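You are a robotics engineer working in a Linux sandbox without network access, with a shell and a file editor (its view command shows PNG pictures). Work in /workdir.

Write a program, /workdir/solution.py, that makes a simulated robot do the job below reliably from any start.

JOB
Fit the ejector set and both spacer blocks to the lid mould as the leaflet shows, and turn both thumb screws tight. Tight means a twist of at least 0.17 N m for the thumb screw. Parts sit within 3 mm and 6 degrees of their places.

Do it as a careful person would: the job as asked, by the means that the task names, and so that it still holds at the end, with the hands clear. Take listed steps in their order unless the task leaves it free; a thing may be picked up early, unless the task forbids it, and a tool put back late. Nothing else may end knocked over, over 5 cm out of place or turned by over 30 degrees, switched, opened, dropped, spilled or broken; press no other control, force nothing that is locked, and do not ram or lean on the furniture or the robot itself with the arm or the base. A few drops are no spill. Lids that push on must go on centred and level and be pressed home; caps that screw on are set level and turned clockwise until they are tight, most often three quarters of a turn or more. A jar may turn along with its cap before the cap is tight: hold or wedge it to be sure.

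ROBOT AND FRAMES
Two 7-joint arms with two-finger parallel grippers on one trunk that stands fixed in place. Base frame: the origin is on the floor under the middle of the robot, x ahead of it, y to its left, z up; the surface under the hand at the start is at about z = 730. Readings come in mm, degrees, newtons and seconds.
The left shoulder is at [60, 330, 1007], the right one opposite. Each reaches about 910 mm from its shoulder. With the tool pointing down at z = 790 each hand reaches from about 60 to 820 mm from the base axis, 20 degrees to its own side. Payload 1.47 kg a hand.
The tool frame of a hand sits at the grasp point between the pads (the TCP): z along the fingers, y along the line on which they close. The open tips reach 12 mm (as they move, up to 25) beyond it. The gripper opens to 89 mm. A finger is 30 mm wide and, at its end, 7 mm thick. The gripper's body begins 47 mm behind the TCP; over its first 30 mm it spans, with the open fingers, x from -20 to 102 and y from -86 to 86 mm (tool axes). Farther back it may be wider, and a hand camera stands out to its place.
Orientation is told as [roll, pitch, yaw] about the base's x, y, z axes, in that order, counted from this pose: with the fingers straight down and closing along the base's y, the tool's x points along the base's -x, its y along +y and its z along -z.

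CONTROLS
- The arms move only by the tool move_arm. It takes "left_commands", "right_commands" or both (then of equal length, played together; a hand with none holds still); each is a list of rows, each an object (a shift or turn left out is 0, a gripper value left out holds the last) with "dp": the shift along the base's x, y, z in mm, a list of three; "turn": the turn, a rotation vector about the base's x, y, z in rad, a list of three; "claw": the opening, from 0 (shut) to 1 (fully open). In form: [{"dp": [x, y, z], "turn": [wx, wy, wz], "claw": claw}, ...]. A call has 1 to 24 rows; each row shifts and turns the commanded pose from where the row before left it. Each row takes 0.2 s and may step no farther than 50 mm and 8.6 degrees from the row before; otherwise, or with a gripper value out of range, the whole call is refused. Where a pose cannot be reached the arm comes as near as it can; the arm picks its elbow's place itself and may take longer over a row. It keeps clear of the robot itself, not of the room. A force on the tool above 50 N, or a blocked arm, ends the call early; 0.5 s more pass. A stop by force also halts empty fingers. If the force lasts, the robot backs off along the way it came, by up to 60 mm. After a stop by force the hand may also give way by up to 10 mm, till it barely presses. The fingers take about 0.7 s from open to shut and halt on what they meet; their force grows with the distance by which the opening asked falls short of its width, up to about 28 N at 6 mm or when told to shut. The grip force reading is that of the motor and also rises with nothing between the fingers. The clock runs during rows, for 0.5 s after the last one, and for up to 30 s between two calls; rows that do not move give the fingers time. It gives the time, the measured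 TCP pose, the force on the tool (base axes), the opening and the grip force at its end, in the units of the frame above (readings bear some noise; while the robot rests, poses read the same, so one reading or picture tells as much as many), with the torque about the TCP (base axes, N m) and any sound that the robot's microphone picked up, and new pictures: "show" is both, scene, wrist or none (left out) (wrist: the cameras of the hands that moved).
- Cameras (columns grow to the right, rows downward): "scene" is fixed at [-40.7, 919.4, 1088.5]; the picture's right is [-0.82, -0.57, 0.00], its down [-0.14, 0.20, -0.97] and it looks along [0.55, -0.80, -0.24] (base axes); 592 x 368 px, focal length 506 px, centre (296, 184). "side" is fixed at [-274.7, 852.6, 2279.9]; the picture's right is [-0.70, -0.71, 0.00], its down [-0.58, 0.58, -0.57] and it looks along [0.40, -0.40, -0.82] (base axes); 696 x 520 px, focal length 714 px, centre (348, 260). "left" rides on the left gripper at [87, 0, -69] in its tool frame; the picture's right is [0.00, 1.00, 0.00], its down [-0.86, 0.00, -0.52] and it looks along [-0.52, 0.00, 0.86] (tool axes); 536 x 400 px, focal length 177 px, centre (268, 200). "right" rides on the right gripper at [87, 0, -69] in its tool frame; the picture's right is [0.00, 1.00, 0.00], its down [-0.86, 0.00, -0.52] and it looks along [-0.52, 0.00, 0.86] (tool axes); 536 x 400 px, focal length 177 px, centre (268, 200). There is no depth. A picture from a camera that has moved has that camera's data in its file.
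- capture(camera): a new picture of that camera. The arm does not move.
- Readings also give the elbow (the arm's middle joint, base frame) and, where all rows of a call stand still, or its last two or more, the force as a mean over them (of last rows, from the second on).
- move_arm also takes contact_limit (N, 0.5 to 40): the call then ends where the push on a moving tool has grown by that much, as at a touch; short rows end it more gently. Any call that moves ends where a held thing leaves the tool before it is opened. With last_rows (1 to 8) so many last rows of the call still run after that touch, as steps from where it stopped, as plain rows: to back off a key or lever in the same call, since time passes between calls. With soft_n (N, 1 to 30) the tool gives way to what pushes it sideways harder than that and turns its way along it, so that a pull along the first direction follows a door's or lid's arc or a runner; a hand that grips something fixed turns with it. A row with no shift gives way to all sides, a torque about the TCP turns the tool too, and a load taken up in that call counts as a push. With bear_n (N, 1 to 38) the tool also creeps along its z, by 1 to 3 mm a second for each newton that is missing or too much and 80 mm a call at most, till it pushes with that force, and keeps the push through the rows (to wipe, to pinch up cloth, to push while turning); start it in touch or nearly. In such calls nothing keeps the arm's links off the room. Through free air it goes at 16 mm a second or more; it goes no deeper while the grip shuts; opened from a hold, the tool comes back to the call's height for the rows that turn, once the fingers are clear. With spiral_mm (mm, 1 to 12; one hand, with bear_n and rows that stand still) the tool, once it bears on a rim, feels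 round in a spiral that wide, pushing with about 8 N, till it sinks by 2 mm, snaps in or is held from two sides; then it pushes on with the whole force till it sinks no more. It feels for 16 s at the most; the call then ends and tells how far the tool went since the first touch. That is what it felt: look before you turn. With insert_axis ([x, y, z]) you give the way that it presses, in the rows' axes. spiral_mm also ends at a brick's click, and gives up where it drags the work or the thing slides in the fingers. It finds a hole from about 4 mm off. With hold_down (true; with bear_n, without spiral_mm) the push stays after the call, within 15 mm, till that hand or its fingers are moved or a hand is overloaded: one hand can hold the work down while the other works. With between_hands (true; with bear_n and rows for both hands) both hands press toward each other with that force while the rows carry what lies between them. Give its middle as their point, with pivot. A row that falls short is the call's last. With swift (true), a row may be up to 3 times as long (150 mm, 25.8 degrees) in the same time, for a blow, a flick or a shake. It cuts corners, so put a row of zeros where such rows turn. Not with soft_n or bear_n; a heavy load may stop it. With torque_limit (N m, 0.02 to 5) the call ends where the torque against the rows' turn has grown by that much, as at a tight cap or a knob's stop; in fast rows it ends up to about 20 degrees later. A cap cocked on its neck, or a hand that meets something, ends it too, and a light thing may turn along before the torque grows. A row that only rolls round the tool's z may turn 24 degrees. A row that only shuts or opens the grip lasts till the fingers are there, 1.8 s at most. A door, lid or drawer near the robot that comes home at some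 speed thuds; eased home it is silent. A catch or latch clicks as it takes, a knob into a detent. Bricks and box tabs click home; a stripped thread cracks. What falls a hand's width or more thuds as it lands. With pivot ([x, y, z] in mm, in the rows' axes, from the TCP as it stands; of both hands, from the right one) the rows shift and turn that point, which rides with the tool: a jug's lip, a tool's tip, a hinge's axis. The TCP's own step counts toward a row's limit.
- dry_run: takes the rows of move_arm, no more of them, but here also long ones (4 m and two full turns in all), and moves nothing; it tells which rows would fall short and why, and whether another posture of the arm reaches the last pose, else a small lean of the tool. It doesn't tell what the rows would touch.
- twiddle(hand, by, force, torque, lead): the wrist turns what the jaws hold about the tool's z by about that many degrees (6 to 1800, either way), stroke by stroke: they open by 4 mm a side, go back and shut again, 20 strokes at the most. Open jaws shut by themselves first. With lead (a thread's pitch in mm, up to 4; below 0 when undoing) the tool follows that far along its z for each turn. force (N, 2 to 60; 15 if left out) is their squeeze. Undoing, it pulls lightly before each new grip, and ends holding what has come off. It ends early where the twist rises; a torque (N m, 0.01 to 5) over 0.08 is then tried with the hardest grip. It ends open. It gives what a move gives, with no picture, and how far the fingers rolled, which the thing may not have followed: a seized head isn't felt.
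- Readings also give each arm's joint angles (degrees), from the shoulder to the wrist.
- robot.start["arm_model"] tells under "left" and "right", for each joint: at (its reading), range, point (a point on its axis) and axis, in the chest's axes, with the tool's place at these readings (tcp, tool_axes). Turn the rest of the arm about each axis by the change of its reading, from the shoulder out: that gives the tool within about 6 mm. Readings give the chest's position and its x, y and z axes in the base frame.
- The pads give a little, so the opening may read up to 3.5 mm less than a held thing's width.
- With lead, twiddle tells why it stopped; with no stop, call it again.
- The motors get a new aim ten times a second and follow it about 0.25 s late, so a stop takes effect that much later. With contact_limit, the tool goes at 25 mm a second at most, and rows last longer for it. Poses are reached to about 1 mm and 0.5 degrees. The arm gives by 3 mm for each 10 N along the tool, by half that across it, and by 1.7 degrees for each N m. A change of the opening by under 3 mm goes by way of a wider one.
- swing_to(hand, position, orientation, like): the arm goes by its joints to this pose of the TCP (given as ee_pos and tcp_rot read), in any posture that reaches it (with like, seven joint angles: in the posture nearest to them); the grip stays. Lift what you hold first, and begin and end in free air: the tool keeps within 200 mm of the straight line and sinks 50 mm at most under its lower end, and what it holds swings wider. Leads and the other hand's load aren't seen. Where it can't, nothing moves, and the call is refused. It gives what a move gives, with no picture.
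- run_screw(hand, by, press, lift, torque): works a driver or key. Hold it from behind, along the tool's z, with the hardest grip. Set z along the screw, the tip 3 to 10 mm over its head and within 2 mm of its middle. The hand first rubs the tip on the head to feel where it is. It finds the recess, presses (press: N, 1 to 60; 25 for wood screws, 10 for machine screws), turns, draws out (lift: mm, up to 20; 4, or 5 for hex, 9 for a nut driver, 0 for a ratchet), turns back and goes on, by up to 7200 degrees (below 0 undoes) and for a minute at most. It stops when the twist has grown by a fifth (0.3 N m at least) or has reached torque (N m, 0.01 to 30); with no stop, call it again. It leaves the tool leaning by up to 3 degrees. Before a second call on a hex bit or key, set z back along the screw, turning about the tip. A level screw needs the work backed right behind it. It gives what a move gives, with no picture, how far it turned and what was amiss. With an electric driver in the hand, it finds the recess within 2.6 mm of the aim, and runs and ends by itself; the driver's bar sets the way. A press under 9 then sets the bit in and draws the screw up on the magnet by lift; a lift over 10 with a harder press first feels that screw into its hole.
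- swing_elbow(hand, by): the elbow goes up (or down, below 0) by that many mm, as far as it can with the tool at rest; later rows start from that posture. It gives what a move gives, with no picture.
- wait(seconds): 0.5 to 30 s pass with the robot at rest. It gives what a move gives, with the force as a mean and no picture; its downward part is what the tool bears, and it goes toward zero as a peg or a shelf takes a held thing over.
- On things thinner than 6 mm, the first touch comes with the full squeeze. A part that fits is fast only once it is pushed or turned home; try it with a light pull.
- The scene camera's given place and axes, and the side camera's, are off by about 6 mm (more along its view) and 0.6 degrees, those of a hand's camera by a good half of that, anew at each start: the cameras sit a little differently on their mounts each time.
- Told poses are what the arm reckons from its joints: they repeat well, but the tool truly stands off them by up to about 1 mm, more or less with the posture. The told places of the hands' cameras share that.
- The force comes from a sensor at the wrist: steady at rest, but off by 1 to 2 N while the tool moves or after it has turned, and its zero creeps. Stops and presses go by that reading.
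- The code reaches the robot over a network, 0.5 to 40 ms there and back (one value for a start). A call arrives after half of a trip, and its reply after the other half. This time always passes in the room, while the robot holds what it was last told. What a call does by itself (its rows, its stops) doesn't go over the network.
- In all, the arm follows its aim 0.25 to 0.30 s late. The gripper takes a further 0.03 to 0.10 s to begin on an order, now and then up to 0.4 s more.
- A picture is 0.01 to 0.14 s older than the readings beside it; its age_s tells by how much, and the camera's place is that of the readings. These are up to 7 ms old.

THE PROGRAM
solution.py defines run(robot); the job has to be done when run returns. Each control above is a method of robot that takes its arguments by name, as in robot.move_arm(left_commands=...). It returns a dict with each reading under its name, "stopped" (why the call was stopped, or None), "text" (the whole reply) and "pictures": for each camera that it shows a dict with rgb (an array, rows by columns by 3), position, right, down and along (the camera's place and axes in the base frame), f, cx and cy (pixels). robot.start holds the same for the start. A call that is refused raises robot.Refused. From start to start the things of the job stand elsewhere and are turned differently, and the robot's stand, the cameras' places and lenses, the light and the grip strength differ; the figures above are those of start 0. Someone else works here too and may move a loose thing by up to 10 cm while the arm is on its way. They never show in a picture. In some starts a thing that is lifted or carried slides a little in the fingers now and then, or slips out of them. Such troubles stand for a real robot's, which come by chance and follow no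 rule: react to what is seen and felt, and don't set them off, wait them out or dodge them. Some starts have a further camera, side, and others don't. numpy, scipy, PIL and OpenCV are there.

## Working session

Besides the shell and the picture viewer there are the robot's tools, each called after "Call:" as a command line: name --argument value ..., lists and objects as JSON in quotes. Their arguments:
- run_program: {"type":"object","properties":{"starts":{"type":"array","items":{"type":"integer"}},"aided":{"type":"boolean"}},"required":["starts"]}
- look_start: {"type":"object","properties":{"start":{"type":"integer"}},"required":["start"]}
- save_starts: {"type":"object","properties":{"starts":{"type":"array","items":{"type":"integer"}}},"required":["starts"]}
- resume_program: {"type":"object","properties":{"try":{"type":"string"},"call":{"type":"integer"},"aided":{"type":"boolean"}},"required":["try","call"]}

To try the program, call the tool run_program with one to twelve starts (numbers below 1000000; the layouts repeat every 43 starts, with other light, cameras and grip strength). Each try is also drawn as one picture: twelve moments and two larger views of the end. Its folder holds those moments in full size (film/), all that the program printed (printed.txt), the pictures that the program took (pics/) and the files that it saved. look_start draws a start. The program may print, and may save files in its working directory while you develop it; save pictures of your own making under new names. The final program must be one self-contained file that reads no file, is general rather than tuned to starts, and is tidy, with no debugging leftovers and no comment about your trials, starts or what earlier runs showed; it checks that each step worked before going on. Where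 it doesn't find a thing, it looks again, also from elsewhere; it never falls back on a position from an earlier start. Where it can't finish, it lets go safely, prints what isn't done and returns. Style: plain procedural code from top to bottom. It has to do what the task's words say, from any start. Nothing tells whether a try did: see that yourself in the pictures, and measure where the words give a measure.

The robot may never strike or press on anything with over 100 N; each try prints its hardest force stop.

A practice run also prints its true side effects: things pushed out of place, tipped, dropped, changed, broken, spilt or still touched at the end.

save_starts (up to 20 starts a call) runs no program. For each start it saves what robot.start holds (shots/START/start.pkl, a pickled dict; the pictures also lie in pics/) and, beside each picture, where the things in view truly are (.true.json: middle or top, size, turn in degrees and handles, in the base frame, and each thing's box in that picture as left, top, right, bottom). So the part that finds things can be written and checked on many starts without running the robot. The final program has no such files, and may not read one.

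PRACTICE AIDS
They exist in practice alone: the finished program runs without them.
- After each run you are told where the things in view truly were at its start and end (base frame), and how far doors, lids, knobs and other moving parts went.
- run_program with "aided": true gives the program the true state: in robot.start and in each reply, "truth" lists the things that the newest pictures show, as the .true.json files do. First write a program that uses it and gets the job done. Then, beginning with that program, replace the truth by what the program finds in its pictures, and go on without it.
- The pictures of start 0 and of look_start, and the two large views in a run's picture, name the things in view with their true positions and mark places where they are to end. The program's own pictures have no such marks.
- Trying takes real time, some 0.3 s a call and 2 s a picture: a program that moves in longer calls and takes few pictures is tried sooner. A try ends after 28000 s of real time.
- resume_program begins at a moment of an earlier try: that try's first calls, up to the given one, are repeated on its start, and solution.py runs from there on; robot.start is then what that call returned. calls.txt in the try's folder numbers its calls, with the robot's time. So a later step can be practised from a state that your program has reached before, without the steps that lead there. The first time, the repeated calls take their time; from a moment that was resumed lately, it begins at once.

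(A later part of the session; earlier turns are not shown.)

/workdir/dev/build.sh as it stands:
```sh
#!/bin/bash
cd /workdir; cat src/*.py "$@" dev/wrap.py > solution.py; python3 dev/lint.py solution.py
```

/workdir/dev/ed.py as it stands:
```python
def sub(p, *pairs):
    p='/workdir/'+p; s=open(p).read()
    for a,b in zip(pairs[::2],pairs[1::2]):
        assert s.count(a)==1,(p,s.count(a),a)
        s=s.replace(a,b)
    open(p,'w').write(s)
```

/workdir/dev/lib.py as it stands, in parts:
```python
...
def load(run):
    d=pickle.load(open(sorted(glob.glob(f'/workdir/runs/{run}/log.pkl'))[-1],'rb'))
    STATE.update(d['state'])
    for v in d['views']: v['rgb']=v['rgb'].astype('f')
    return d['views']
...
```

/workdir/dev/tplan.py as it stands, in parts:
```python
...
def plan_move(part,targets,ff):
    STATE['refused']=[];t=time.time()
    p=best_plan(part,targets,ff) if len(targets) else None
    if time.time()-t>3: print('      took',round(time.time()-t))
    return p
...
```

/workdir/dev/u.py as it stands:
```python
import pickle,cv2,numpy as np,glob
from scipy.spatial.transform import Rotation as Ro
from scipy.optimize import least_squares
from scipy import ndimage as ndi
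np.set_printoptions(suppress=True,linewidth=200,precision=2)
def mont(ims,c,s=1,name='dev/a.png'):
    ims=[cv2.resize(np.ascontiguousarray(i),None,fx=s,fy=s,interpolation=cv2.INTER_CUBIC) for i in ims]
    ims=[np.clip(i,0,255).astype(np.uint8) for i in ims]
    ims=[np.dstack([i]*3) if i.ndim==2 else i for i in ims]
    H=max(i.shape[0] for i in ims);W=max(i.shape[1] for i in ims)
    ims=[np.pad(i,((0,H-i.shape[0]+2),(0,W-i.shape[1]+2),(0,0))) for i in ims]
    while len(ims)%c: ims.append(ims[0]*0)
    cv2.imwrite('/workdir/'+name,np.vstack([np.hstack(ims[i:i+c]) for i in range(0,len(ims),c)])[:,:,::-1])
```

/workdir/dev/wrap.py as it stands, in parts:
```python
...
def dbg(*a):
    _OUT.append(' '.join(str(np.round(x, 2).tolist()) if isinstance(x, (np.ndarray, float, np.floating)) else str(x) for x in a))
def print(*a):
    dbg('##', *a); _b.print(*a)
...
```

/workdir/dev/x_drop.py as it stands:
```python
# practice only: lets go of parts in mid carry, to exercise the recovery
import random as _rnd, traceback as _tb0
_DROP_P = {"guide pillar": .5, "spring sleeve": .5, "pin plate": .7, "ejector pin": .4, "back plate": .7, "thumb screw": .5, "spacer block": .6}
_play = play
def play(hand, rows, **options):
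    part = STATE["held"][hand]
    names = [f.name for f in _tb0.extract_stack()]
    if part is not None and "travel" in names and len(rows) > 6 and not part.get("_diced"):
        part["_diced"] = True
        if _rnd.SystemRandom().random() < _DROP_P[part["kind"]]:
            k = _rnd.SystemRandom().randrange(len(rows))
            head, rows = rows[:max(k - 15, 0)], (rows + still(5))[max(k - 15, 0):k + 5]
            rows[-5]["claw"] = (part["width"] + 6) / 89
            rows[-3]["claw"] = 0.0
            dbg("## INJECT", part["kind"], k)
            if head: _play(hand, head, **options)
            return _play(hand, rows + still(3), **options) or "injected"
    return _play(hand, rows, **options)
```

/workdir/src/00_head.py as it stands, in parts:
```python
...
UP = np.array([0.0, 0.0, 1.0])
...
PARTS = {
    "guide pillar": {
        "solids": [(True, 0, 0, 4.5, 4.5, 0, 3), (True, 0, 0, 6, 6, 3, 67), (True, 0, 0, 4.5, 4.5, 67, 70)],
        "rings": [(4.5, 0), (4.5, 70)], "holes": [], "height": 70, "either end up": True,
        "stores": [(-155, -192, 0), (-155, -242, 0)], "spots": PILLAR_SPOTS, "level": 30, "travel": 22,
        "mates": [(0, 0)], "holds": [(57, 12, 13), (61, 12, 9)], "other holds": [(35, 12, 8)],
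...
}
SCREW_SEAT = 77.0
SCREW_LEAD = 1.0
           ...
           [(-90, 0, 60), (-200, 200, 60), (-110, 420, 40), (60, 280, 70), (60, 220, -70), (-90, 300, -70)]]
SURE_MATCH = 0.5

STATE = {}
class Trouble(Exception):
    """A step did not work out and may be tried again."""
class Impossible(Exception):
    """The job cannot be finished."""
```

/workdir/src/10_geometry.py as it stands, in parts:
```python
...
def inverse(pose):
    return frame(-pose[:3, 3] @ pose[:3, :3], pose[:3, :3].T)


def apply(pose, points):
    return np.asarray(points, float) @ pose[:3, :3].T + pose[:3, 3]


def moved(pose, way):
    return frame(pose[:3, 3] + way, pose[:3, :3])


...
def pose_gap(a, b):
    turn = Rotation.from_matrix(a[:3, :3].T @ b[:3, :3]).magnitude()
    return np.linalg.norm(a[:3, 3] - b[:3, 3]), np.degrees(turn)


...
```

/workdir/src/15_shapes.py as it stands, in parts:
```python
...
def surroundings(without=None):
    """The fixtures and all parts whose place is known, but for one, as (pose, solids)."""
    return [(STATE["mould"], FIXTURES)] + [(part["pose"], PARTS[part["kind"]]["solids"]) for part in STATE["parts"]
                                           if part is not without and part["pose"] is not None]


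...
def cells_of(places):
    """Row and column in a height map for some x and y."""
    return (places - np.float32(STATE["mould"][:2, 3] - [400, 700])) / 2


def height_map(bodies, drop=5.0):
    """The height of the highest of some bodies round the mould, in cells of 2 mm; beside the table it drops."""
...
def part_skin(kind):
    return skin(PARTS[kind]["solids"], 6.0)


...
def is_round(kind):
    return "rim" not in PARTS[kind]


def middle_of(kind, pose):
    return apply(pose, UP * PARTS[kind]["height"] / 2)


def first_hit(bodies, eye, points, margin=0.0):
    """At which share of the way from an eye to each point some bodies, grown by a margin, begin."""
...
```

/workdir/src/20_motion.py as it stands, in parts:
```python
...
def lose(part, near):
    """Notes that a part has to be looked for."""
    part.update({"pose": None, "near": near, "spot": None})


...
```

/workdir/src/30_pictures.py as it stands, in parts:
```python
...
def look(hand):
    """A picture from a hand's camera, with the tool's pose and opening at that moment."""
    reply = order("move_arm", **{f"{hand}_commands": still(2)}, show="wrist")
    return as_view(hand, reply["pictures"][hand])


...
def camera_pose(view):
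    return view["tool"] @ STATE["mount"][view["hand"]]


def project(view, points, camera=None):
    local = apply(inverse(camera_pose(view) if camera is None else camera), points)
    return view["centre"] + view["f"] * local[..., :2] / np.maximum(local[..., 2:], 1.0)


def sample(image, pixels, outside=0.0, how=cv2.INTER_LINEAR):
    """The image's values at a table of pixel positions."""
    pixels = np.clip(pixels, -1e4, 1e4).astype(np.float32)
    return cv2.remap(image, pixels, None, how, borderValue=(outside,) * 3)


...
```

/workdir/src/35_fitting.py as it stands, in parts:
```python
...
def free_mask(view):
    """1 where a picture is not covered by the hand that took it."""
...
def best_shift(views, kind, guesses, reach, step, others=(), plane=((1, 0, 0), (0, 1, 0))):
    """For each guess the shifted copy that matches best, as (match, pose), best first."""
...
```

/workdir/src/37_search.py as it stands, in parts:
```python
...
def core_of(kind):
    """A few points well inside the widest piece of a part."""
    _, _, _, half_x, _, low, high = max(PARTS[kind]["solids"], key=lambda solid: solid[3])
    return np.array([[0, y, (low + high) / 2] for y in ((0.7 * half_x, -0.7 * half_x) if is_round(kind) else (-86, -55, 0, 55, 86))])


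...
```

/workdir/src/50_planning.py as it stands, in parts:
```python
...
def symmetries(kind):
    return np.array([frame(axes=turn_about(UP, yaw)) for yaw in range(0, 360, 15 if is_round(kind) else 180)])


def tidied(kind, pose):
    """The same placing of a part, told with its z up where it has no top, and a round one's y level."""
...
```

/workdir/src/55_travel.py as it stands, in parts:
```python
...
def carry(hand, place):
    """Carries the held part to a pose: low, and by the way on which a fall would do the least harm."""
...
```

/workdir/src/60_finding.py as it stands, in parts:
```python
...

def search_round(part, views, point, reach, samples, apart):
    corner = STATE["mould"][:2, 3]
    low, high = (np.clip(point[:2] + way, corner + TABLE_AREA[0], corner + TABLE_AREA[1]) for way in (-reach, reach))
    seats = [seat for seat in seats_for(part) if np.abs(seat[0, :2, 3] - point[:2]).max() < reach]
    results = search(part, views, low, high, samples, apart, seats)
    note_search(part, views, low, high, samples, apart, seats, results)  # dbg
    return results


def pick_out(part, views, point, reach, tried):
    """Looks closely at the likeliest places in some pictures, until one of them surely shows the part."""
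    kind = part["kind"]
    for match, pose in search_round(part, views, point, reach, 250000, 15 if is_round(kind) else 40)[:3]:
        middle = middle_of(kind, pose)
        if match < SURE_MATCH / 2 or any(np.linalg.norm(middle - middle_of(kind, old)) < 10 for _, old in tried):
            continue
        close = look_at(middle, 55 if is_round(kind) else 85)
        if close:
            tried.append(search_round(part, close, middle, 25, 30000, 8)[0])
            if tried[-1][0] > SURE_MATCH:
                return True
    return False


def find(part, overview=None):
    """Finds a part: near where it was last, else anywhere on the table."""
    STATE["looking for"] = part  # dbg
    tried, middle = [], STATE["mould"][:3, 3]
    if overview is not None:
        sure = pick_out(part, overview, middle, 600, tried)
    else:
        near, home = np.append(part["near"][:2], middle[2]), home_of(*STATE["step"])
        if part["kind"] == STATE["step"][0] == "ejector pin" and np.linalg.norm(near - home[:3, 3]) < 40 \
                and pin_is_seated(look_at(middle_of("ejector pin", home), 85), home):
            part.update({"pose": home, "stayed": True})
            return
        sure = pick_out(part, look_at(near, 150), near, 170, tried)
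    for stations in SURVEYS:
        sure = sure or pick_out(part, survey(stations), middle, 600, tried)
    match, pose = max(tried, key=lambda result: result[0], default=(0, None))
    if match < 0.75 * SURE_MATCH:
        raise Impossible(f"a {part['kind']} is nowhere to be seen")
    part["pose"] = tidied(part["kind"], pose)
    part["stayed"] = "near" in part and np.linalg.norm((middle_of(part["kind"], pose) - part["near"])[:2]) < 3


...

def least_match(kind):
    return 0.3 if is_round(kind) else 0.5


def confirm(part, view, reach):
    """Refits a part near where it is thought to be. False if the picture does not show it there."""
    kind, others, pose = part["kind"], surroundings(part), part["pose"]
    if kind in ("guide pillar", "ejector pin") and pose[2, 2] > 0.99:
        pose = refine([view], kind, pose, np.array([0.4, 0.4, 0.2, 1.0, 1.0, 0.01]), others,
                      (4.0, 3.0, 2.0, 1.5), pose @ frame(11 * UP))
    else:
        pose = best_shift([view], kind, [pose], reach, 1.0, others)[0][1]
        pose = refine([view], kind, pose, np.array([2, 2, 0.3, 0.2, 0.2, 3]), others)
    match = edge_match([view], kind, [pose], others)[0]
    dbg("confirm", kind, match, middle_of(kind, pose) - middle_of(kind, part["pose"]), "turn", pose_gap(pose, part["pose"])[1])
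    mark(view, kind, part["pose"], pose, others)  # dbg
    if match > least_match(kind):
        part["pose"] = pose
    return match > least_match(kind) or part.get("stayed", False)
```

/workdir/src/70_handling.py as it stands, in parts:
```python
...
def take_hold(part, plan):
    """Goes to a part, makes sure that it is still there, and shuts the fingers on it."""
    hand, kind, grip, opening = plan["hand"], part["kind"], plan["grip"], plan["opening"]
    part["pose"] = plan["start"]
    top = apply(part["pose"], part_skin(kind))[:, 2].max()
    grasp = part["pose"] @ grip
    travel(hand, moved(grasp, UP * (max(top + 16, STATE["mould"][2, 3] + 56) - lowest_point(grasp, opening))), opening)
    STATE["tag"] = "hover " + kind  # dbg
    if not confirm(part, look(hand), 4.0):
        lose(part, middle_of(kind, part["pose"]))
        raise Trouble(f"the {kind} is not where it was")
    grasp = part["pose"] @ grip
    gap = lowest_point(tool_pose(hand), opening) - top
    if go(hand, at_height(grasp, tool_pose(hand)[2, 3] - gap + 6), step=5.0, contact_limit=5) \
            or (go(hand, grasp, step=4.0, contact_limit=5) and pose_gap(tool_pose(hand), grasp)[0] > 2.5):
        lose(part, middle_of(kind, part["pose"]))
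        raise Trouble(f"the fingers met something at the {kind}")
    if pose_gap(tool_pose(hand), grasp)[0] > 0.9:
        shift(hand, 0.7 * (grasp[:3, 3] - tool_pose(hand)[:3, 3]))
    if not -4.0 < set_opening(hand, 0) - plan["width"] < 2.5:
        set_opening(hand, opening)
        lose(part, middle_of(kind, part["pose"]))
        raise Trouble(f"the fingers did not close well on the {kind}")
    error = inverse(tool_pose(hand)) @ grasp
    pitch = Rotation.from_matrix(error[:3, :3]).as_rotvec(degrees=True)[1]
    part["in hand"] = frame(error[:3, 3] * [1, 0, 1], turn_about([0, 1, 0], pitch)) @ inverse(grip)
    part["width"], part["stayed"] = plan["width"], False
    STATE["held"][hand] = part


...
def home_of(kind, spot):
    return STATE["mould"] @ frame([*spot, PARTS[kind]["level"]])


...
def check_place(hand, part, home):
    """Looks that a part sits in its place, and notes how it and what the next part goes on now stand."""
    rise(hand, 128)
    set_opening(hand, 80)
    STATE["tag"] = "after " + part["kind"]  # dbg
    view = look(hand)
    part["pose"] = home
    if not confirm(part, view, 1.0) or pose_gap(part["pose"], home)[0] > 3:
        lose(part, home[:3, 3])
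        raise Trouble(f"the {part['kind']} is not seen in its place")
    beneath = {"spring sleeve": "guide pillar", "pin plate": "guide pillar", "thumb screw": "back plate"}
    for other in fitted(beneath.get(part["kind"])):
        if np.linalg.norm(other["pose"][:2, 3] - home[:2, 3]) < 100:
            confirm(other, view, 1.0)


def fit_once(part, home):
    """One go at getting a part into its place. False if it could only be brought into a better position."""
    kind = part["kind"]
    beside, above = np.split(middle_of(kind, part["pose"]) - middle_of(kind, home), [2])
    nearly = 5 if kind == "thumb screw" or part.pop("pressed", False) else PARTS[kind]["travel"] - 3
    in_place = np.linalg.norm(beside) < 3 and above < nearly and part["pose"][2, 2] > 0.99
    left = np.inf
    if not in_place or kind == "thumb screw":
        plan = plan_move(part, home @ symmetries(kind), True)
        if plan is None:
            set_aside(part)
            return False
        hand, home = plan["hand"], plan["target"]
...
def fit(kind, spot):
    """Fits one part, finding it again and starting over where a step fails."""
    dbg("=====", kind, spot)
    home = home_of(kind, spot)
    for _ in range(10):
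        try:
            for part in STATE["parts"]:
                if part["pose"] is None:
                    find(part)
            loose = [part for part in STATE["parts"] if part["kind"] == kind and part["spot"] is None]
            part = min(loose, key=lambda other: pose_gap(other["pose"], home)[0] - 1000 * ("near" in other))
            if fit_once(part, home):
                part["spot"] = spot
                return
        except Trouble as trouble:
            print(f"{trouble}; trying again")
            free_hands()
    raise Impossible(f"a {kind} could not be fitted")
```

```bash
cd /workdir && cat > dev/trecheck.py <<'EOF'
exec(open('/workdir/dev/lib.py').read())
import time,os
def shown_well(view, part):
    kind, camera = part["kind"], camera_pose(view)
    points = apply(part["pose"], core_of(kind))
    return np.linalg.norm(points - camera[:3, 3], axis=1).max() < 330 and sample(free_mask(view), project(view, points)[None]).all() \
        and (first_hit(surroundings(part), camera[:3, 3], points, 5.0) > 1).all()
res={}
for r in sys.argv[1:]:
    if not os.path.exists(r+'/log.pkl'): continue
    D=pickle.load(open(f'{r}/log.pkl','rb'));STATE.update(D['state']);V=D['views']
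    for n,S in enumerate(D['searches']):
        if S['args'][2]<50000: continue
        views=[dict(V[i],rgb=V[i]['rgb'].astype('f')) for i in S['views']]
        STATE['parts']=S['parts']
        for p in S['parts']:
            if p['pose'] is None or p['spot'] is not None: continue
            k=p['kind']
            good=[v for v in views if shown_well(v,p)]
            if not good: continue
            m=max(best_shift([v],k,[p['pose']],4,1.0,surroundings(p))[0][0] for v in good)
            tr=[t for v in views for t in (v['truth']['things'] if isinstance(v['truth'],dict) else v['truth'] or []) if t['name']==k]
            e=min([np.linalg.norm(middle_of(k,p['pose'])-t['centre']) for t in tr],default=-1)
            res.setdefault(k,[]).append((m,e,r[5:],n))
for k,L in res.items():
    ok=sorted(x for x in L if 0<=x[1]<4);bad=[x for x in L if not 0<=x[1]<4]
    print(k,len(ok),[(round(x[0],2),x[2],x[3]) for x in ok[:3]],round(np.median([x[0] for x in ok]),2),'BAD',[(round(x[0],2),round(x[1]),x[2],x[3]) for x in bad][:8])
EOF
python3 dev/trecheck.py runs/010_* runs/012_* runs/013_*
```

```text
guide pillar 160 [(np.float64(0.76), '010_start4', 9), (np.float64(0.76), '010_start4', 6), (np.float64(0.77), '010_start4', 6)] 0.83 BAD []
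pin plate 90 [(np.float64(0.78), '013_start11', 0), (np.float64(0.78), '013_start11', 2), (np.float64(0.78), '013_start11', 4)] 0.84 BAD []
ejector pin 468 [(np.float64(0.35), '013_start14', 10), (np.float64(0.61), '013_start12', 10), (np.float64(0.61), '013_start13', 10)] 0.74 BAD []
back plate 116 [(np.float64(0.78), '010_start4', 9), (np.float64(0.78), '010_start7', 8), (np.float64(0.79), '010_start4', 0)] 0.82 BAD []
thumb screw 252 [(np.float64(0.71), '010_start4', 6), (np.float64(0.71), '010_start4', 0), (np.float64(0.71), '010_start4', 2)] 0.78 BAD []
spacer block 217 [(np.float64(0.62), '012_start37', 4), (np.float64(0.62), '012_start37', 6), (np.float64(0.69), '012_start28', 15)] 0.81 BAD [(np.float64(0.34), 56, '013_start14', 16), (np.float64(0.32), 56, '013_start14', 20)]
spring sleeve 73 [(np.float64(0.75), '013_start13', 14), (np.float64(0.78), '010_start4', 14), (np.float64(0.78), '013_start13', 18)] 0.83 BAD []
```

```bash
cd /workdir && cat > dev/trecheck2.py <<'EOF'
exec(open('/workdir/dev/trecheck.py').read().split('res={}')[0])
res={}
for r in sys.argv[1:]:
    if not os.path.exists(r+'/log.pkl'): continue
    D=pickle.load(open(f'{r}/log.pkl','rb'));STATE.update(D['state']);V=D['views']
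    for n,v in enumerate(V):
        if not (v['tag'] or '').startswith('hover') or 'marks' not in v: continue
        v=dict(v,rgb=v['rgb'].astype('f'))
        k0,_,P0,others=v['marks'][0]
        parts=[{'kind':k0,'pose':P0,'spot':1}]
        for P,s in others[1:]:
            k=[k for k in PARTS if PARTS[k]['solids']==s][0]
            if 'plate' in k and P[1,3]<STATE['mould'][1,3]-50: k='back plate'
            parts.append({'kind':k,'pose':P,'spot':1 if P[2,3]>STATE['mould'][2,3]+25 else None})
        STATE['parts']=parts
        for p in parts:
            k=p['kind']
            if p['spot'] is not None or (is_round(k) and PARTS[k]['stores']) or not shown_well(v,p): continue
            m=best_shift([v],k,[p['pose']],4,1.0,surroundings(p))[0][0]
            tr=[t for t in (v['truth']['things'] if isinstance(v['truth'],dict) else v['truth'] or []) if t['name']==k]
            e=min([np.linalg.norm(middle_of(k,p['pose'])-t['centre']) for t in tr],default=-1)
            res.setdefault(k,[]).append((float(m),e,r[5:],n))
for k,L in res.items():
    ok=sorted(x for x in L if 0<=x[1]<4);bad=[x for x in L if not 0<=x[1]<4]
    print(k,len(ok),[(round(x[0],2),x[2],x[3]) for x in ok[:4]],round(np.median([x[0] for x in ok]),2),'BAD',[(round(x[0],2),round(x[1]),x[2],x[3]) for x in bad][:8])
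EOF
python3 dev/trecheck2.py runs/010_* runs/012_* runs/013_*
```

```text
spring sleeve 35 [(0.74, '013_start15', 38), (0.77, '013_start15', 48), (0.78, '012_start1', 41), (0.78, '010_start4', 76)] 0.85 BAD []
back plate 2 [(0.78, '010_start10', 47), (0.82, '013_start15', 48)] 0.8 BAD []
spacer block 72 [(0.67, '012_start1', 69), (0.69, '012_start1', 75), (0.7, '012_start1', 60), (0.7, '012_start1', 66)] 0.8 BAD []
pin plate 1 [(0.78, '013_start28', 58)] 0.78 BAD []
```

```bash
cd /workdir && cat > /tmp/e1.py <<'EOF'
import sys; sys.path.insert(0,'/workdir/dev')
from ed import sub
sub('src/00_head.py', 'SURE_MATCH = 0.5\n', '')
sub('src/60_finding.py',
'''def search_round(part,''', '''def sure_match(kind):
    return 0.43 if kind in RACKED else 0.5


def least_match(kind):
    return 0.3 if is_round(kind) else 0.5


def shows_well(view, part):
    eye, points = camera_pose(view)[:3, 3], apply(part["pose"], core_of(part["kind"]))
    return np.linalg.norm(points - eye, axis=1).max() < 330 and sample(free_mask(view), project(view, points)[None]).all() \\
        and (first_hit(surroundings(part), eye, points, 5.0) > 1).all()


def miss_parts(views):
    """The kinds of the loose parts that some pictures should show well and do not; these are noted as lost."""
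    missing = []
    for part in STATE["parts"]:
        kind, pose = part["kind"], part["pose"]
        if pose is not None and part["spot"] is None and kind not in RACKED:
            matches = [best_shift([view], kind, [pose], 4, 1.0, surroundings(part))[0][0]
                       for view in views if shows_well(view, part)]
            if matches and max(matches) < 0.45:
                dbg("missing", kind, np.array(matches))
                lose(part, middle_of(kind, pose))
                missing.append(kind)
    return missing


def search_round(part,''',
'''def least_match(kind):
    return 0.3 if is_round(kind) else 0.5


def confirm''', 'def confirm',
'''    kind = part["kind"]
    for match, pose in search_round(part, views, point''', '''    kind = part["kind"]
    miss_parts(views)
    for match, pose in search_round(part, views, point''',
'match < SURE_MATCH / 2', 'match < 0.22',
'> SURE_MATCH:', '> sure_match(kind):',
'''    if match < 0.75 * SURE_MATCH:
        raise Impossible(f"a {part['kind']} is nowhere to be seen")''', '''    if match < 0.85 * sure_match(part["kind"]):
        raise Impossible(f"one {part['kind']} is nowhere to be seen")''')
sub('src/00_head.py', 'SCREW_SEAT =', 'RACKED = ("guide pillar", "ejector pin", "thumb screw")\nSCREW_SEAT =')
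sub('src/70_handling.py', '''    if not confirm(part, look(hand), 4.0):
        lose(part, middle_of(kind, part["pose"]))
        raise Trouble(f"the {kind} is not where it was")
''', '''    view = look(hand)
    if not confirm(part, view, 4.0):
        lose(part, middle_of(kind, part["pose"]))
        raise Trouble(f"the {kind} is not where it was")
    for other in miss_parts([view]):
        raise Trouble(f"the {other} is not where it was")
''', 'f"a {kind} could not be fitted"', 'f"one {kind} could not be fitted"')
EOF
python3 /tmp/e1.py; sed -i 's/"travel" in names/"carry" in names/' dev/x_drop.py; dev/build.sh
```

```text
(no output)
```

```bash
cd /workdir && cat > /tmp/e2.py <<'EOF'
import sys; sys.path.insert(0,'/workdir/dev')
from ed import sub
sub('src/60_finding.py',
'''    """Finds a part: near where it was last, else anywhere on the table."""''', '''    """Looks for a part: near where it was last, then all over the table."""''',
'np.append(part["near"][:2], middle[2])', 'np.append(part.get("near", middle)[:2], middle[2])',
'''    if match < 0.85 * sure_match(part["kind"]):
        raise Impossible(f"one {part['kind']} is nowhere to be seen")
    part["pose"] = tidied(part["kind"], pose)
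    part["stayed"] = "near" in part and np.linalg.norm((middle_of(part["kind"], pose) - part["near"])[:2]) < 3
''', '''    if match > 0.85 * sure_match(part["kind"]):
        part["pose"] = tidied(part["kind"], pose)
        part["stayed"] = "near" in part and np.linalg.norm((middle_of(part["kind"], pose) - part["near"])[:2]) < 3
''')
sub('src/70_handling.py', '''            for part in STATE["parts"]:
                if part["pose"] is None:
                    find(part)
            loose = [part for part in STATE["parts"] if part["kind"] == kind and part["spot"] is None]
''', '''            for part in 2 * STATE["parts"]:
                if part["pose"] is None:
                    find(part)
            loose = [part for part in STATE["parts"]
                     if part["kind"] == kind and part["spot"] is None and part["pose"] is not None]
            if not loose:
                raise Impossible(f"one {kind} is nowhere to be seen")
''')
EOF
python3 /tmp/e2.py; dev/build.sh
cat > dev/tcarry.py <<'EOF'
exec(open('/workdir/dev/tplan.py').read().split("if __name__")[0])
paths=[]
def tool_pose(hand): return TOOL
def follow(hand,poses,goal,step,opening=None): paths.append((np.array(poses),STATE['held'][hand]))
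def dbg(*a): print('    ',*[round(x,2) if isinstance(x,float) else x for x in a]) if a[0]=='carry' else None
load(sys.argv[1])
D=pickle.load(open(f'/workdir/runs/{sys.argv[1]}/log.pkl','rb'))
H=height_map(surroundings())
im=cv2.cvtColor(np.clip((H-720)*2.5,0,255).astype(np.uint8),cv2.COLOR_GRAY2RGB);im=cv2.resize(im,None,fx=2,fy=2)
rng=np.random.default_rng(1)
for kind,sh in PARTS.items():
    for spot in sh['spots']:
        home=home_of(kind,spot)
        part=min([p for p in STATE['parts'] if p['kind']==kind and p['spot'] is None],key=lambda o:pose_gap(o['pose'],home)[0])
        p=plan_move(part,home@symmetries(kind),True)
        if p:
            TOOL=p['start']@p['grip'];part['in hand']=inverse(p['grip']);part['width']=p['width'];STATE['held'][p['hand']]=part
            t=time.time();carry(p['hand'],moved(p['target'],(sh['travel']+16)*UP))
            P,_=paths[-1];body=apply(part['in hand'],part_skin(kind))
            low=np.array([apply(q,body)[:,2].min() for q in P])-STATE['mould'][2,3]
            print(kind,p['hand'],'%.1fs'%(time.time()-t),low.round().astype(int).tolist())
            c=rng.integers(60,255,3).tolist()
            cv2.polylines(im,[np.round(cells_of(np.array([apply(q,body.mean(0))[:2] for q in P]))[:,::-1]*2).astype(np.int32)],False,c,1)
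        else: print(kind,'no plan')
        part['pose']=home;part['spot']=spot
Image.fromarray(im[100:620,200:1200][::-1,::-1]).save('/workdir/dev/a.png')
EOF
python3 dev/tcarry.py 011_start16
```

```text
     carry 21 7946 11240 [ 12. -31.]
guide pillar right 0.9s [63, 63, 63, 63, 63, 67, 67, 67, 67, 67, 67, 67, 67, 67, 67, 67, 67, 67, 67, 68, 68]
     carry 15 6997 8591 [ -48. -193.]
guide pillar right 1.0s [37, 37, 37, 9, 9, 9, 9, 19, 63, 63, 67, 67, 67, 68, 68]
     carry 11 6395 9667 [ 50. -25.]
spring sleeve left 0.8s [67, 67, 67, 67, 67, 67, 67, 107, 115, 116, 116]
     carry 8 6786 9351 [-79. -61.]
spring sleeve right 0.8s [80, 80, 80, 80, 80, 115, 116, 116]
     carry 18 15836 22087 [ 65. 109.]
pin plate left 1.3s [30, 30, 67, 67, 67, 80, 80, 80, 80, 87, 101, 121, 121, 121, 121, 116, 116, 116]
     carry 23 10750 12839 [ 19. 166.]
ejector pin left 0.9s [37, 37, 37, 9, 9, 9, 9, 9, 9, 9, 9, 15, 67, 97, 97, 97, 97, 97, 97, 97, 97, 97, 97]
     carry 22 8643 13611 [ 80. 128.]
ejector pin left 0.9s [37, 37, 37, 9, 9, 9, 9, 9, 9, 9, 9, 9, 9, 11, 11, 67, 67, 67, 97, 97, 97, 97]
     carry 23 11421 14219 [-86. 231.]
ejector pin left 1.0s [37, 37, 37, 37, 9, 9, 9, 9, 9, 63, 63, 63, 67, 67, 80, 97, 97, 97, 97, 97, 97, 97, 97]
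     carry 19 9859 11594 [-112.  226.]
ejector pin left 0.9s [37, 37, 37, 37, 37, 9, 9, 9, 9, 9, 63, 63, 63, 67, 67, 97, 97, 97, 97]
     carry 18 17337 21051 [  65. -109.]
back plate right 0.9s [63, 63, 67, 67, 97, 97, 97, 97, 101, 101, 101, 119, 119, 119, 119, 116, 116, 116]
     carry 23 14156 14621 [-1. 12.]
thumb screw right 1.0s [37, 37, 37, 37, 37, 37, 42, 48, 63, 63, 67, 67, 86, 92, 107, 107, 107, 107, 107, 107, 107, 108, 108]
     carry 28 12506 14267 [  89. -180.]
thumb screw right 1.0s [37, 37, 37, 16, 9, 9, 9, 9, 9, 9, 9, 9, 24, 24, 24, 24, 24, 24, 24, 46, 67, 86, 107, 107, 107, 107, 108, 108]
     carry 22 16357 17619 [  18. -223.]
spacer block right 1.0s [37, 37, 37, 37, 37, 37, 37, 39, 39, 39, 39, 67, 67, 107, 107, 107, 107, 107, 107, 107, 107, 107]
     carry 21 14113 27424 [-206.  146.]
spacer block left 1.0s [9, 9, 9, 9, 9, 9, 9, 9, 9, 67, 80, 80, 80, 67, 67, 67, 80, 80, 80, 81, 81]Traceback (most recent call last):
  File "/workdir/dev/tcarry.py", line 26, in <module>
    Image.fromarray(im[100:620,200:1200][::-1,::-1]).save('/workdir/dev/a.png')
    ^^^^^
NameError: name 'Image' is not defined. Did you mean: 'ndimage'?
```

View /workdir/dev/a.png

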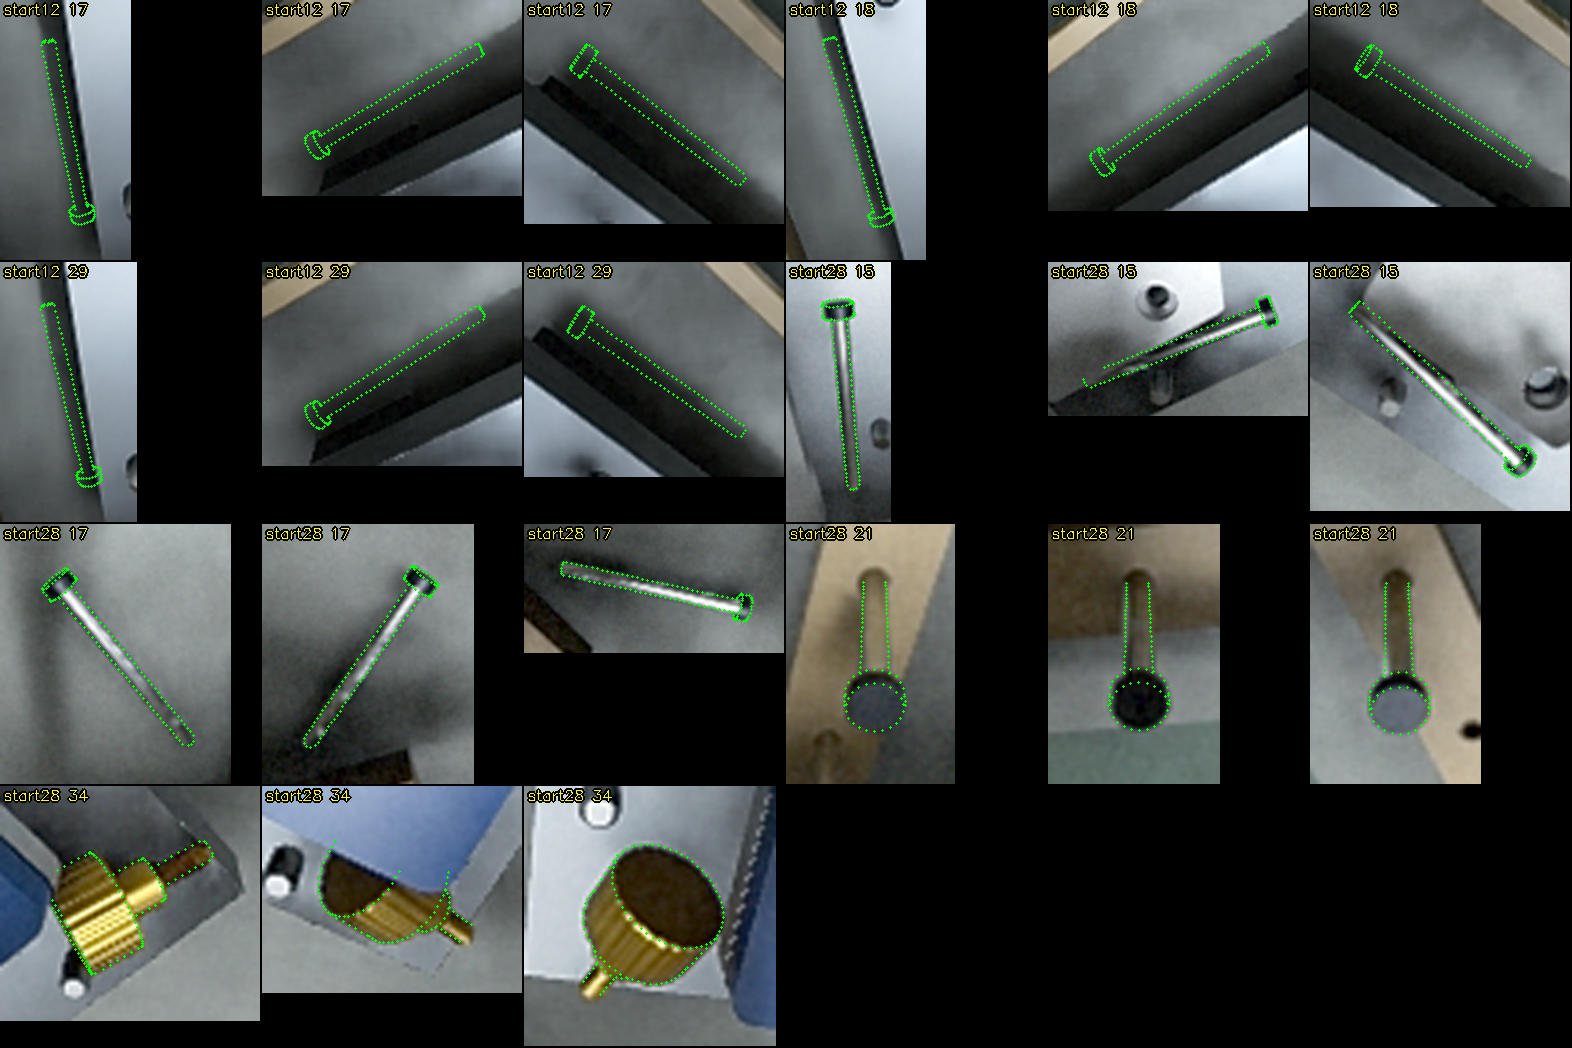

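Call:
run_program --starts '[28,30,16,37,7,20]' --aided true

```text
start 28: the program ran to its end; ended at 999 s after 466 calls; force stops 0; side effects: none; picture: runs/014_start28/film.png
truly, at the start (base frame, mm): pin plate middle [598.0, 275.0, 756.0], turned -90.0 degrees; back plate middle [598.0, -265.0, 756.0], turned -90.0 degrees; guide pillar middle [393.0, -187.0, 777.0], turned -90.0 degrees; spring sleeve middle [406.0, 21.0, 752.0], turned 11.0 degrees; spacer block middle [347.0, 77.0, 766.0], turned -99.0 degrees; guide pillar middle [393.0, -237.0, 777.0], turned -90.0 degrees; spring sleeve middle [444.0, 185.0, 752.0], turned -103.0 degrees; spacer block middle [418.0, -448.0, 764.0], turned -159.0 degrees; ejector pin middle [393.0, 344.0, 778.0], turned -90.0 degrees; ejector pin middle [393.0, 298.0, 778.0], turned -90.0 degrees; ejector pin middle [393.0, 252.0, 778.0], turned -90.0 degrees; ejector pin middle [393.0, 206.0, 778.0], turned -90.0 degrees; thumb screw middle [393.0, -289.0, 768.0], turned -90.0 degrees; thumb screw middle [393.0, -343.0, 768.0], turned -90.0 degrees; reject base with a missing corner middle [220.0, 710.0, 861.0], turned 98.0 degrees; marker pen middle [209.0, 930.0, 859.0], turned -15.0 degrees
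truly, at the end (base frame, mm): pin plate middle [548.0, 5.0, 819.0], turned -91.0 degrees; back plate middle [548.0, 5.0, 829.0], turned -91.0 degrees; guide pillar middle [549.0, 83.0, 807.0], turned -88.0 degrees; spring sleeve middle [548.0, -73.0, 804.0], turned 6.0 degrees; spacer block middle [610.0, 5.0, 818.0], turned -90.0 degrees; guide pillar middle [548.0, -73.0, 807.0], turned -90.0 degrees; spring sleeve middle [549.0, 83.0, 804.0], turned -100.0 degrees; spacer block middle [486.0, 6.0, 818.0], turned -90.0 degrees; ejector pin middle [523.0, 54.0, 788.0], turned -89.0 degrees; ejector pin middle [522.0, -42.0, 788.0], turned -89.0 degrees; ejector pin middle [575.0, 53.0, 788.0], turned -90.0 degrees; ejector pin middle [574.0, -43.0, 788.0], turned -91.0 degrees; thumb screw middle [549.0, 43.0, 838.0], turned 63.0 degrees; thumb screw middle [548.0, -33.0, 838.0], turned 60.0 degrees; reject base with a missing corner middle [220.0, 710.0, 861.0], turned 98.0 degrees

start 30: the program ran to its end; ended at 1233 s after 562 calls; force stops 0; side effects: none; picture: runs/014_start30/film.png
truly, at the start (base frame, mm): pin plate middle [598.0, 375.0, 756.0], turned -90.0 degrees; back plate middle [598.0, -165.0, 756.0], turned -90.0 degrees; guide pillar middle [393.0, -87.0, 777.0], turned -90.0 degrees; spring sleeve middle [310.0, -122.0, 742.0], turned -94.0 degrees; spacer block middle [490.0, 526.0, 766.0], turned 174.0 degrees; guide pillar middle [393.0, -137.0, 777.0], turned -90.0 degrees; spring sleeve middle [362.0, 251.0, 752.0], turned -71.0 degrees; spacer block middle [498.0, -203.0, 766.0], turned -107.0 degrees; ejector pin middle [393.0, 444.0, 778.0], turned -90.0 degrees; ejector pin middle [393.0, 398.0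, 778.0], turned -90.0 degrees; ejector pin middle [393.0, 352.0, 778.0], turned -90.0 degrees; ejector pin middle [393.0, 306.0, 778.0], turned -90.0 degrees; thumb screw middle [393.0, -189.0, 768.0], turned -90.0 degrees; thumb screw middle [393.0, -243.0, 768.0], turned -90.0 degrees; lid mould middle [548.0, 105.0, 774.0], turned -90.0 degrees; mould kit board middle [508.0, 105.0, 748.0], turned -90.0 degrees
truly, at the end (base frame, mm): pin plate middle [548.0, 104.0, 819.0], turned -91.0 degrees; back plate middle [548.0, 104.0, 829.0], turned -91.0 degrees; guide pillar middle [548.0, 183.0, 807.0], turned -91.0 degrees; spring sleeve middle [548.0, 27.0, 804.0], turned -113.0 degrees; spacer block middle [486.0, 105.0, 818.0], turned 90.0 degrees; guide pillar middle [548.0, 27.0, 807.0], turned -90.0 degrees; spring sleeve middle [548.0, 183.0, 804.0], turned -91.0 degrees; spacer block middle [610.0, 105.0, 818.0], turned -90.0 degrees; ejector pin middle [523.0, 153.0, 788.0], turned -75.0 degrees; ejector pin middle [522.0, 56.0, 788.0], turned -89.0 degrees; ejector pin middle [575.0, 152.0, 788.0], turned -90.0 degrees; ejector pin middle [574.0, 56.0, 788.0], turned -106.0 degrees; thumb screw middle [549.0, 142.0, 838.0], turned 64.0 degrees; thumb screw middle [548.0, 66.0, 838.0], turned 61.0 degrees; reject base with a missing corner middle [220.0, 810.0, 861.0], turned 98.0 degrees

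start 16: the program ran to its end; ended at 984 s after 471 calls; force stops 0; side effects: none; picture: runs/014_start16/film.png
truly, at the start (base frame, mm): pin plate middle [548.0, 275.0, 756.0], turned -90.0 degrees; back plate middle [548.0, -265.0, 756.0], turned -90.0 degrees; guide pillar middle [343.0, -187.0, 777.0], turned -90.0 degrees; spring sleeve middle [385.0, -49.0, 752.0], turned -74.0 degrees; spacer block middle [402.0, 156.0, 766.0], turned -4.0 degrees; guide pillar middle [343.0, -237.0, 777.0], turned -90.0 degrees; spring sleeve middle [600.0, -34.0, 752.0], turned -172.0 degrees; spacer block middle [411.0, -142.0, 766.0], turned 180.0 degrees; ejector pin middle [343.0, 344.0, 778.0], turned -90.0 degrees; ejector pin middle [343.0, 298.0, 778.0], turned -90.0 degrees; ejector pin middle [343.0, 252.0, 778.0], turned -90.0 degrees; ejector pin middle [343.0, 206.0, 778.0], turned -90.0 degrees; thumb screw middle [343.0, -289.0, 768.0], turned -90.0 degrees; thumb screw middle [343.0, -343.0, 768.0], turned -90.0 degrees; lid mould middle [498.0, 5.0, 774.0], turned -90.0 degrees; mould kit board middle [458.0, 5.0, 748.0], turned -90.0 degrees
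truly, at the end (base frame, mm): pin plate middle [498.0, 4.0, 819.0], turned -91.0 degrees; back plate middle [498.0, 5.0, 829.0], turned -91.0 degrees; guide pillar middle [499.0, 83.0, 807.0], turned -88.0 degrees; spring sleeve middle [498.0, -73.0, 804.0], turned -77.0 degrees; spacer block middle [436.0, 5.0, 818.0], turned -90.0 degrees; guide pillar middle [497.0, -73.0, 807.0], turned -89.0 degrees; spring sleeve middle [499.0, 83.0, 804.0], turned -173.0 degrees; spacer block middle [560.0, 6.0, 818.0], turned -90.0 degrees; ejector pin middle [473.0, 53.0, 788.0], turned -82.0 degrees; ejector pin middle [471.0, -43.0, 788.0], turned -90.0 degrees; ejector pin middle [525.0, 53.0, 788.0], turned -85.0 degrees; ejector pin middle [523.0, -43.0, 788.0], turned -76.0 degrees; thumb screw middle [499.0, 42.0, 838.0], turned 62.0 degrees; thumb screw middle [498.0, -34.0, 838.0], turned 66.0 degrees

start 37: the program ran to its end; ended at 1319 s after 552 calls; force stops 0; side effects: none; picture: runs/014_start37/film.png
truly, at the start (base frame, mm): pin plate middle [548.0, 275.0, 756.0], turned -90.0 degrees; back plate middle [548.0, -265.0, 756.0], turned -90.0 degrees; guide pillar middle [343.0, -187.0, 777.0], turned -90.0 degrees; spring sleeve middle [342.0, 171.0, 752.0], turned -33.0 degrees; spacer block middle [447.0, 229.0, 766.0], turned -80.0 degrees; guide pillar middle [343.0, -237.0, 777.0], turned -90.0 degrees; spring sleeve middle [370.0, 104.0, 752.0], turned -75.0 degrees; spacer block middle [395.0, -477.0, 741.0], turned 7.0 degrees; ejector pin middle [343.0, 344.0, 778.0], turned -90.0 degrees; ejector pin middle [343.0, 298.0, 778.0], turned -90.0 degrees; ejector pin middle [343.0, 252.0, 778.0], turned -90.0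 degrees; ejector pin middle [343.0, 206.0, 778.0], turned -90.0 degrees; thumb screw middle [343.0, -289.0, 768.0], turned -90.0 degrees; thumb screw middle [343.0, -343.0, 768.0], turned -90.0 degrees; lid mould middle [498.0, 5.0, 774.0], turned -90.0 degrees; mould kit board middle [458.0, 5.0, 748.0], turned -90.0 degrees
truly, at the end (base frame, mm): pin plate middle [498.0, 5.0, 819.0], turned -90.0 degrees; back plate middle [498.0, 6.0, 829.0], turned -90.0 degrees; guide pillar middle [498.0, 83.0, 807.0], turned -84.0 degrees; spring sleeve middle [498.0, -73.0, 804.0], turned -32.0 degrees; spacer block middle [447.0, 229.0, 766.0], turned -80.0 degrees; guide pillar middle [498.0, -73.0, 807.0], turned -90.0 degrees; spring sleeve middle [499.0, 84.0, 804.0], turned -66.0 degrees; spacer block middle [395.0, -477.0, 741.0], turned 7.0 degrees; ejector pin middle [472.0, 53.0, 788.0], turned -94.0 degrees; ejector pin middle [472.0, -43.0, 788.0], turned -94.0 degrees; ejector pin middle [524.0, 53.0, 788.0], turned -88.0 degrees; ejector pin middle [524.0, -44.0, 788.0], turned -91.0 degrees; thumb screw middle [327.0, -133.0, 761.0], turned 96.0 degrees; thumb screw middle [343.0, -343.0, 768.0], turned -90.0 degrees; reject base with a missing corner middle [170.0, 710.0, 861.0], turned 98.0 degrees
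the thumb screw left the fingers; trying again
there is no way to take the thumb screw; trying again
there is no way to take the thumb screw; trying again
there is no way to take the thumb screw; trying again
there is no way to take the thumb screw; trying again
there is no way to take the thumb screw; trying again
there is no way to take the thumb screw; trying again
there is no way to take the thumb screw; trying again
there is no way to take the thumb screw; trying again
there is no way to take the thumb screw; trying again
Stopping: one thumb screw could not be fitted. Not fitted: thumb screw, thumb screw, spacer block, spacer block.

start 7: the program ran to its end; ended at 1113 s after 504 calls; force stops 0; side effects: none; picture: runs/014_start7/film.png
truly, at the start (base frame, mm): pin plate middle [598.0, 175.0, 756.0], turned -90.0 degrees; back plate middle [598.0, -365.0, 756.0], turned -90.0 degrees; guide pillar middle [393.0, -287.0, 777.0], turned -90.0 degrees; spring sleeve middle [324.0, -32.0, 740.0], turned -151.0 degrees; spacer block middle [436.0, 248.0, 766.0], turned -91.0 degrees; guide pillar middle [393.0, -337.0, 777.0], turned -90.0 degrees; spring sleeve middle [384.0, -56.0, 752.0], turned -100.0 degrees; spacer block middle [447.0, -418.0, 766.0], turned 87.0 degrees; ejector pin middle [393.0, 244.0, 778.0], turned -90.0 degrees; ejector pin middle [393.0, 198.0, 778.0], turned -90.0 degrees; ejector pin middle [393.0, 152.0, 778.0], turned -90.0 degrees; ejector pin middle [393.0, 106.0, 778.0], turned -90.0 degrees; thumb screw middle [393.0, -389.0, 768.0], turned -90.0 degrees; thumb screw middle [393.0, -443.0, 768.0], turned -90.0 degrees; lid mould middle [548.0, -95.0, 774.0], turned -90.0 degrees; mould kit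 board middle [508.0, -95.0, 748.0], turned -90.0 degrees
truly, at the end (base frame, mm): pin plate middle [547.0, -94.0, 819.0], turned -89.0 degrees; back plate middle [547.0, -95.0, 829.0], turned -90.0 degrees; guide pillar middle [547.0, -16.0, 807.0], turned -1.0 degrees; spring sleeve middle [547.0, -173.0, 804.0], turned -146.0 degrees; spacer block middle [487.0, -95.0, 818.0], turned -90.0 degrees; guide pillar middle [548.0, -173.0, 807.0], turned -95.0 degrees; spring sleeve middle [548.0, -16.0, 804.0], turned -103.0 degrees; spacer block middle [610.0, -94.0, 818.0], turned 90.0 degrees; ejector pin middle [522.0, -47.0, 788.0], turned -89.0 degrees; ejector pin middle [522.0, -142.0, 788.0], turned -93.0 degrees; ejector pin middle [573.0, -46.0, 788.0], turned -100.0 degrees; ejector pin middle [574.0, -142.0, 788.0], turned -75.0 degrees; thumb screw middle [547.0, -56.0, 838.0], turned 64.0 degrees; thumb screw middle [548.0, -132.0, 838.0], turned 58.0 degrees; reject base with a missing corner middle [220.0, 610.0, 861.0], turned 98.0 degrees; ribbed case lid middle [70.0, 640.0, 864.0], turned -7.0 degrees
the guide pillar left the fingers; trying again

start 20: the program ran to its end; ended at 3412 s after 1652 calls; force stops 0; side effects: none; picture: runs/014_start20/film.png
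truly, at the start (base frame, mm): pin plate middle [698.0, 225.0, 756.0], turned -90.0 degrees; back plate middle [698.0, -315.0, 756.0], turned -90.0 degrees; guide pillar middle [493.0, -237.0, 777.0], turned -90.0 degrees; spring sleeve middle [447.0, -260.0, 752.0], turned -150.0 degrees; spacer block middle [506.0, 363.0, 766.0], turned -159.0 degrees; guide pillar middle [493.0, -287.0, 777.0], turned -90.0 degrees; spring sleeve middle [567.0, 158.0, 752.0], turned 137.0 degrees; spacer block middle [480.0, -60.0, 766.0], turned -94.0 degrees; ejector pin middle [493.0, 294.0, 778.0], turned -90.0 degrees; ejector pin middle [493.0, 248.0, 778.0], turned -90.0 degrees; ejector pin middle [493.0, 202.0, 778.0], turned -90.0 degrees; ejector pin middle [493.0, 156.0, 778.0], turned -90.0 degrees; thumb screw middle [493.0, -339.0, 768.0], turned -90.0 degrees; thumb screw middle [493.0, -393.0, 768.0], turned -90.0 degrees; lid mould middle [648.0, -45.0, 774.0], turned -90.0 degrees; mould kit board middle [608.0, -45.0, 748.0], turned -90.0 degrees
truly, at the end (base frame, mm): pin plate middle [649.0, -44.0, 819.0], turned -90.0 degrees; back plate middle [649.0, -45.0, 834.0], turned -90.0 degrees; guide pillar middle [649.0, 33.0, 807.0], turned -96.0 degrees; spring sleeve middle [648.0, -122.0, 804.0], turned -151.0 degrees; spacer block middle [506.0, 363.0, 766.0], turned -159.0 degrees; guide pillar middle [648.0, -123.0, 807.0], turned -105.0 degrees; spring sleeve middle [648.0, 33.0, 804.0], turned 144.0 degrees; spacer block middle [480.0, -60.0, 766.0], turned -94.0 degrees; ejector pin middle [623.0, 4.0, 788.0], turned -75.0 degrees; ejector pin middle [623.0, -93.0, 788.0], turned -82.0 degrees; ejector pin middle [643.0, 16.0, 827.0], turned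 -108.0 degrees; ejector pin middle [674.0, -92.0, 788.0], turned -82.0 degrees; thumb screw middle [493.0, -339.0, 768.0], turned -90.0 degrees; thumb screw middle [493.0, -393.0, 768.0], turned -90.0 degrees; reject base with a missing corner middle [320.0, 660.0, 861.0], turned 98.0 degrees; ribbed case lid middle [170.0, 690.0, 864.0], turned -7.0 degrees
the guide pillar left the fingers; trying again
the back plate is not felt at its height; trying again
the back plate is not felt at its height; trying again
the back plate is not felt at its height; trying again
the back plate is not felt at its height; trying again
the back plate is not felt at its height; trying again
the back plate is not felt at its height; trying again
the back plate is not felt at its height; trying again
the back plate is not felt at its height; trying again
the back plate is not felt at its height; trying again
the back plate is not felt at its height; trying again
Stopping: one back plate could not be fitted. Not fitted: back plate, thumb screw, thumb screw, spacer block, spacer block.
```

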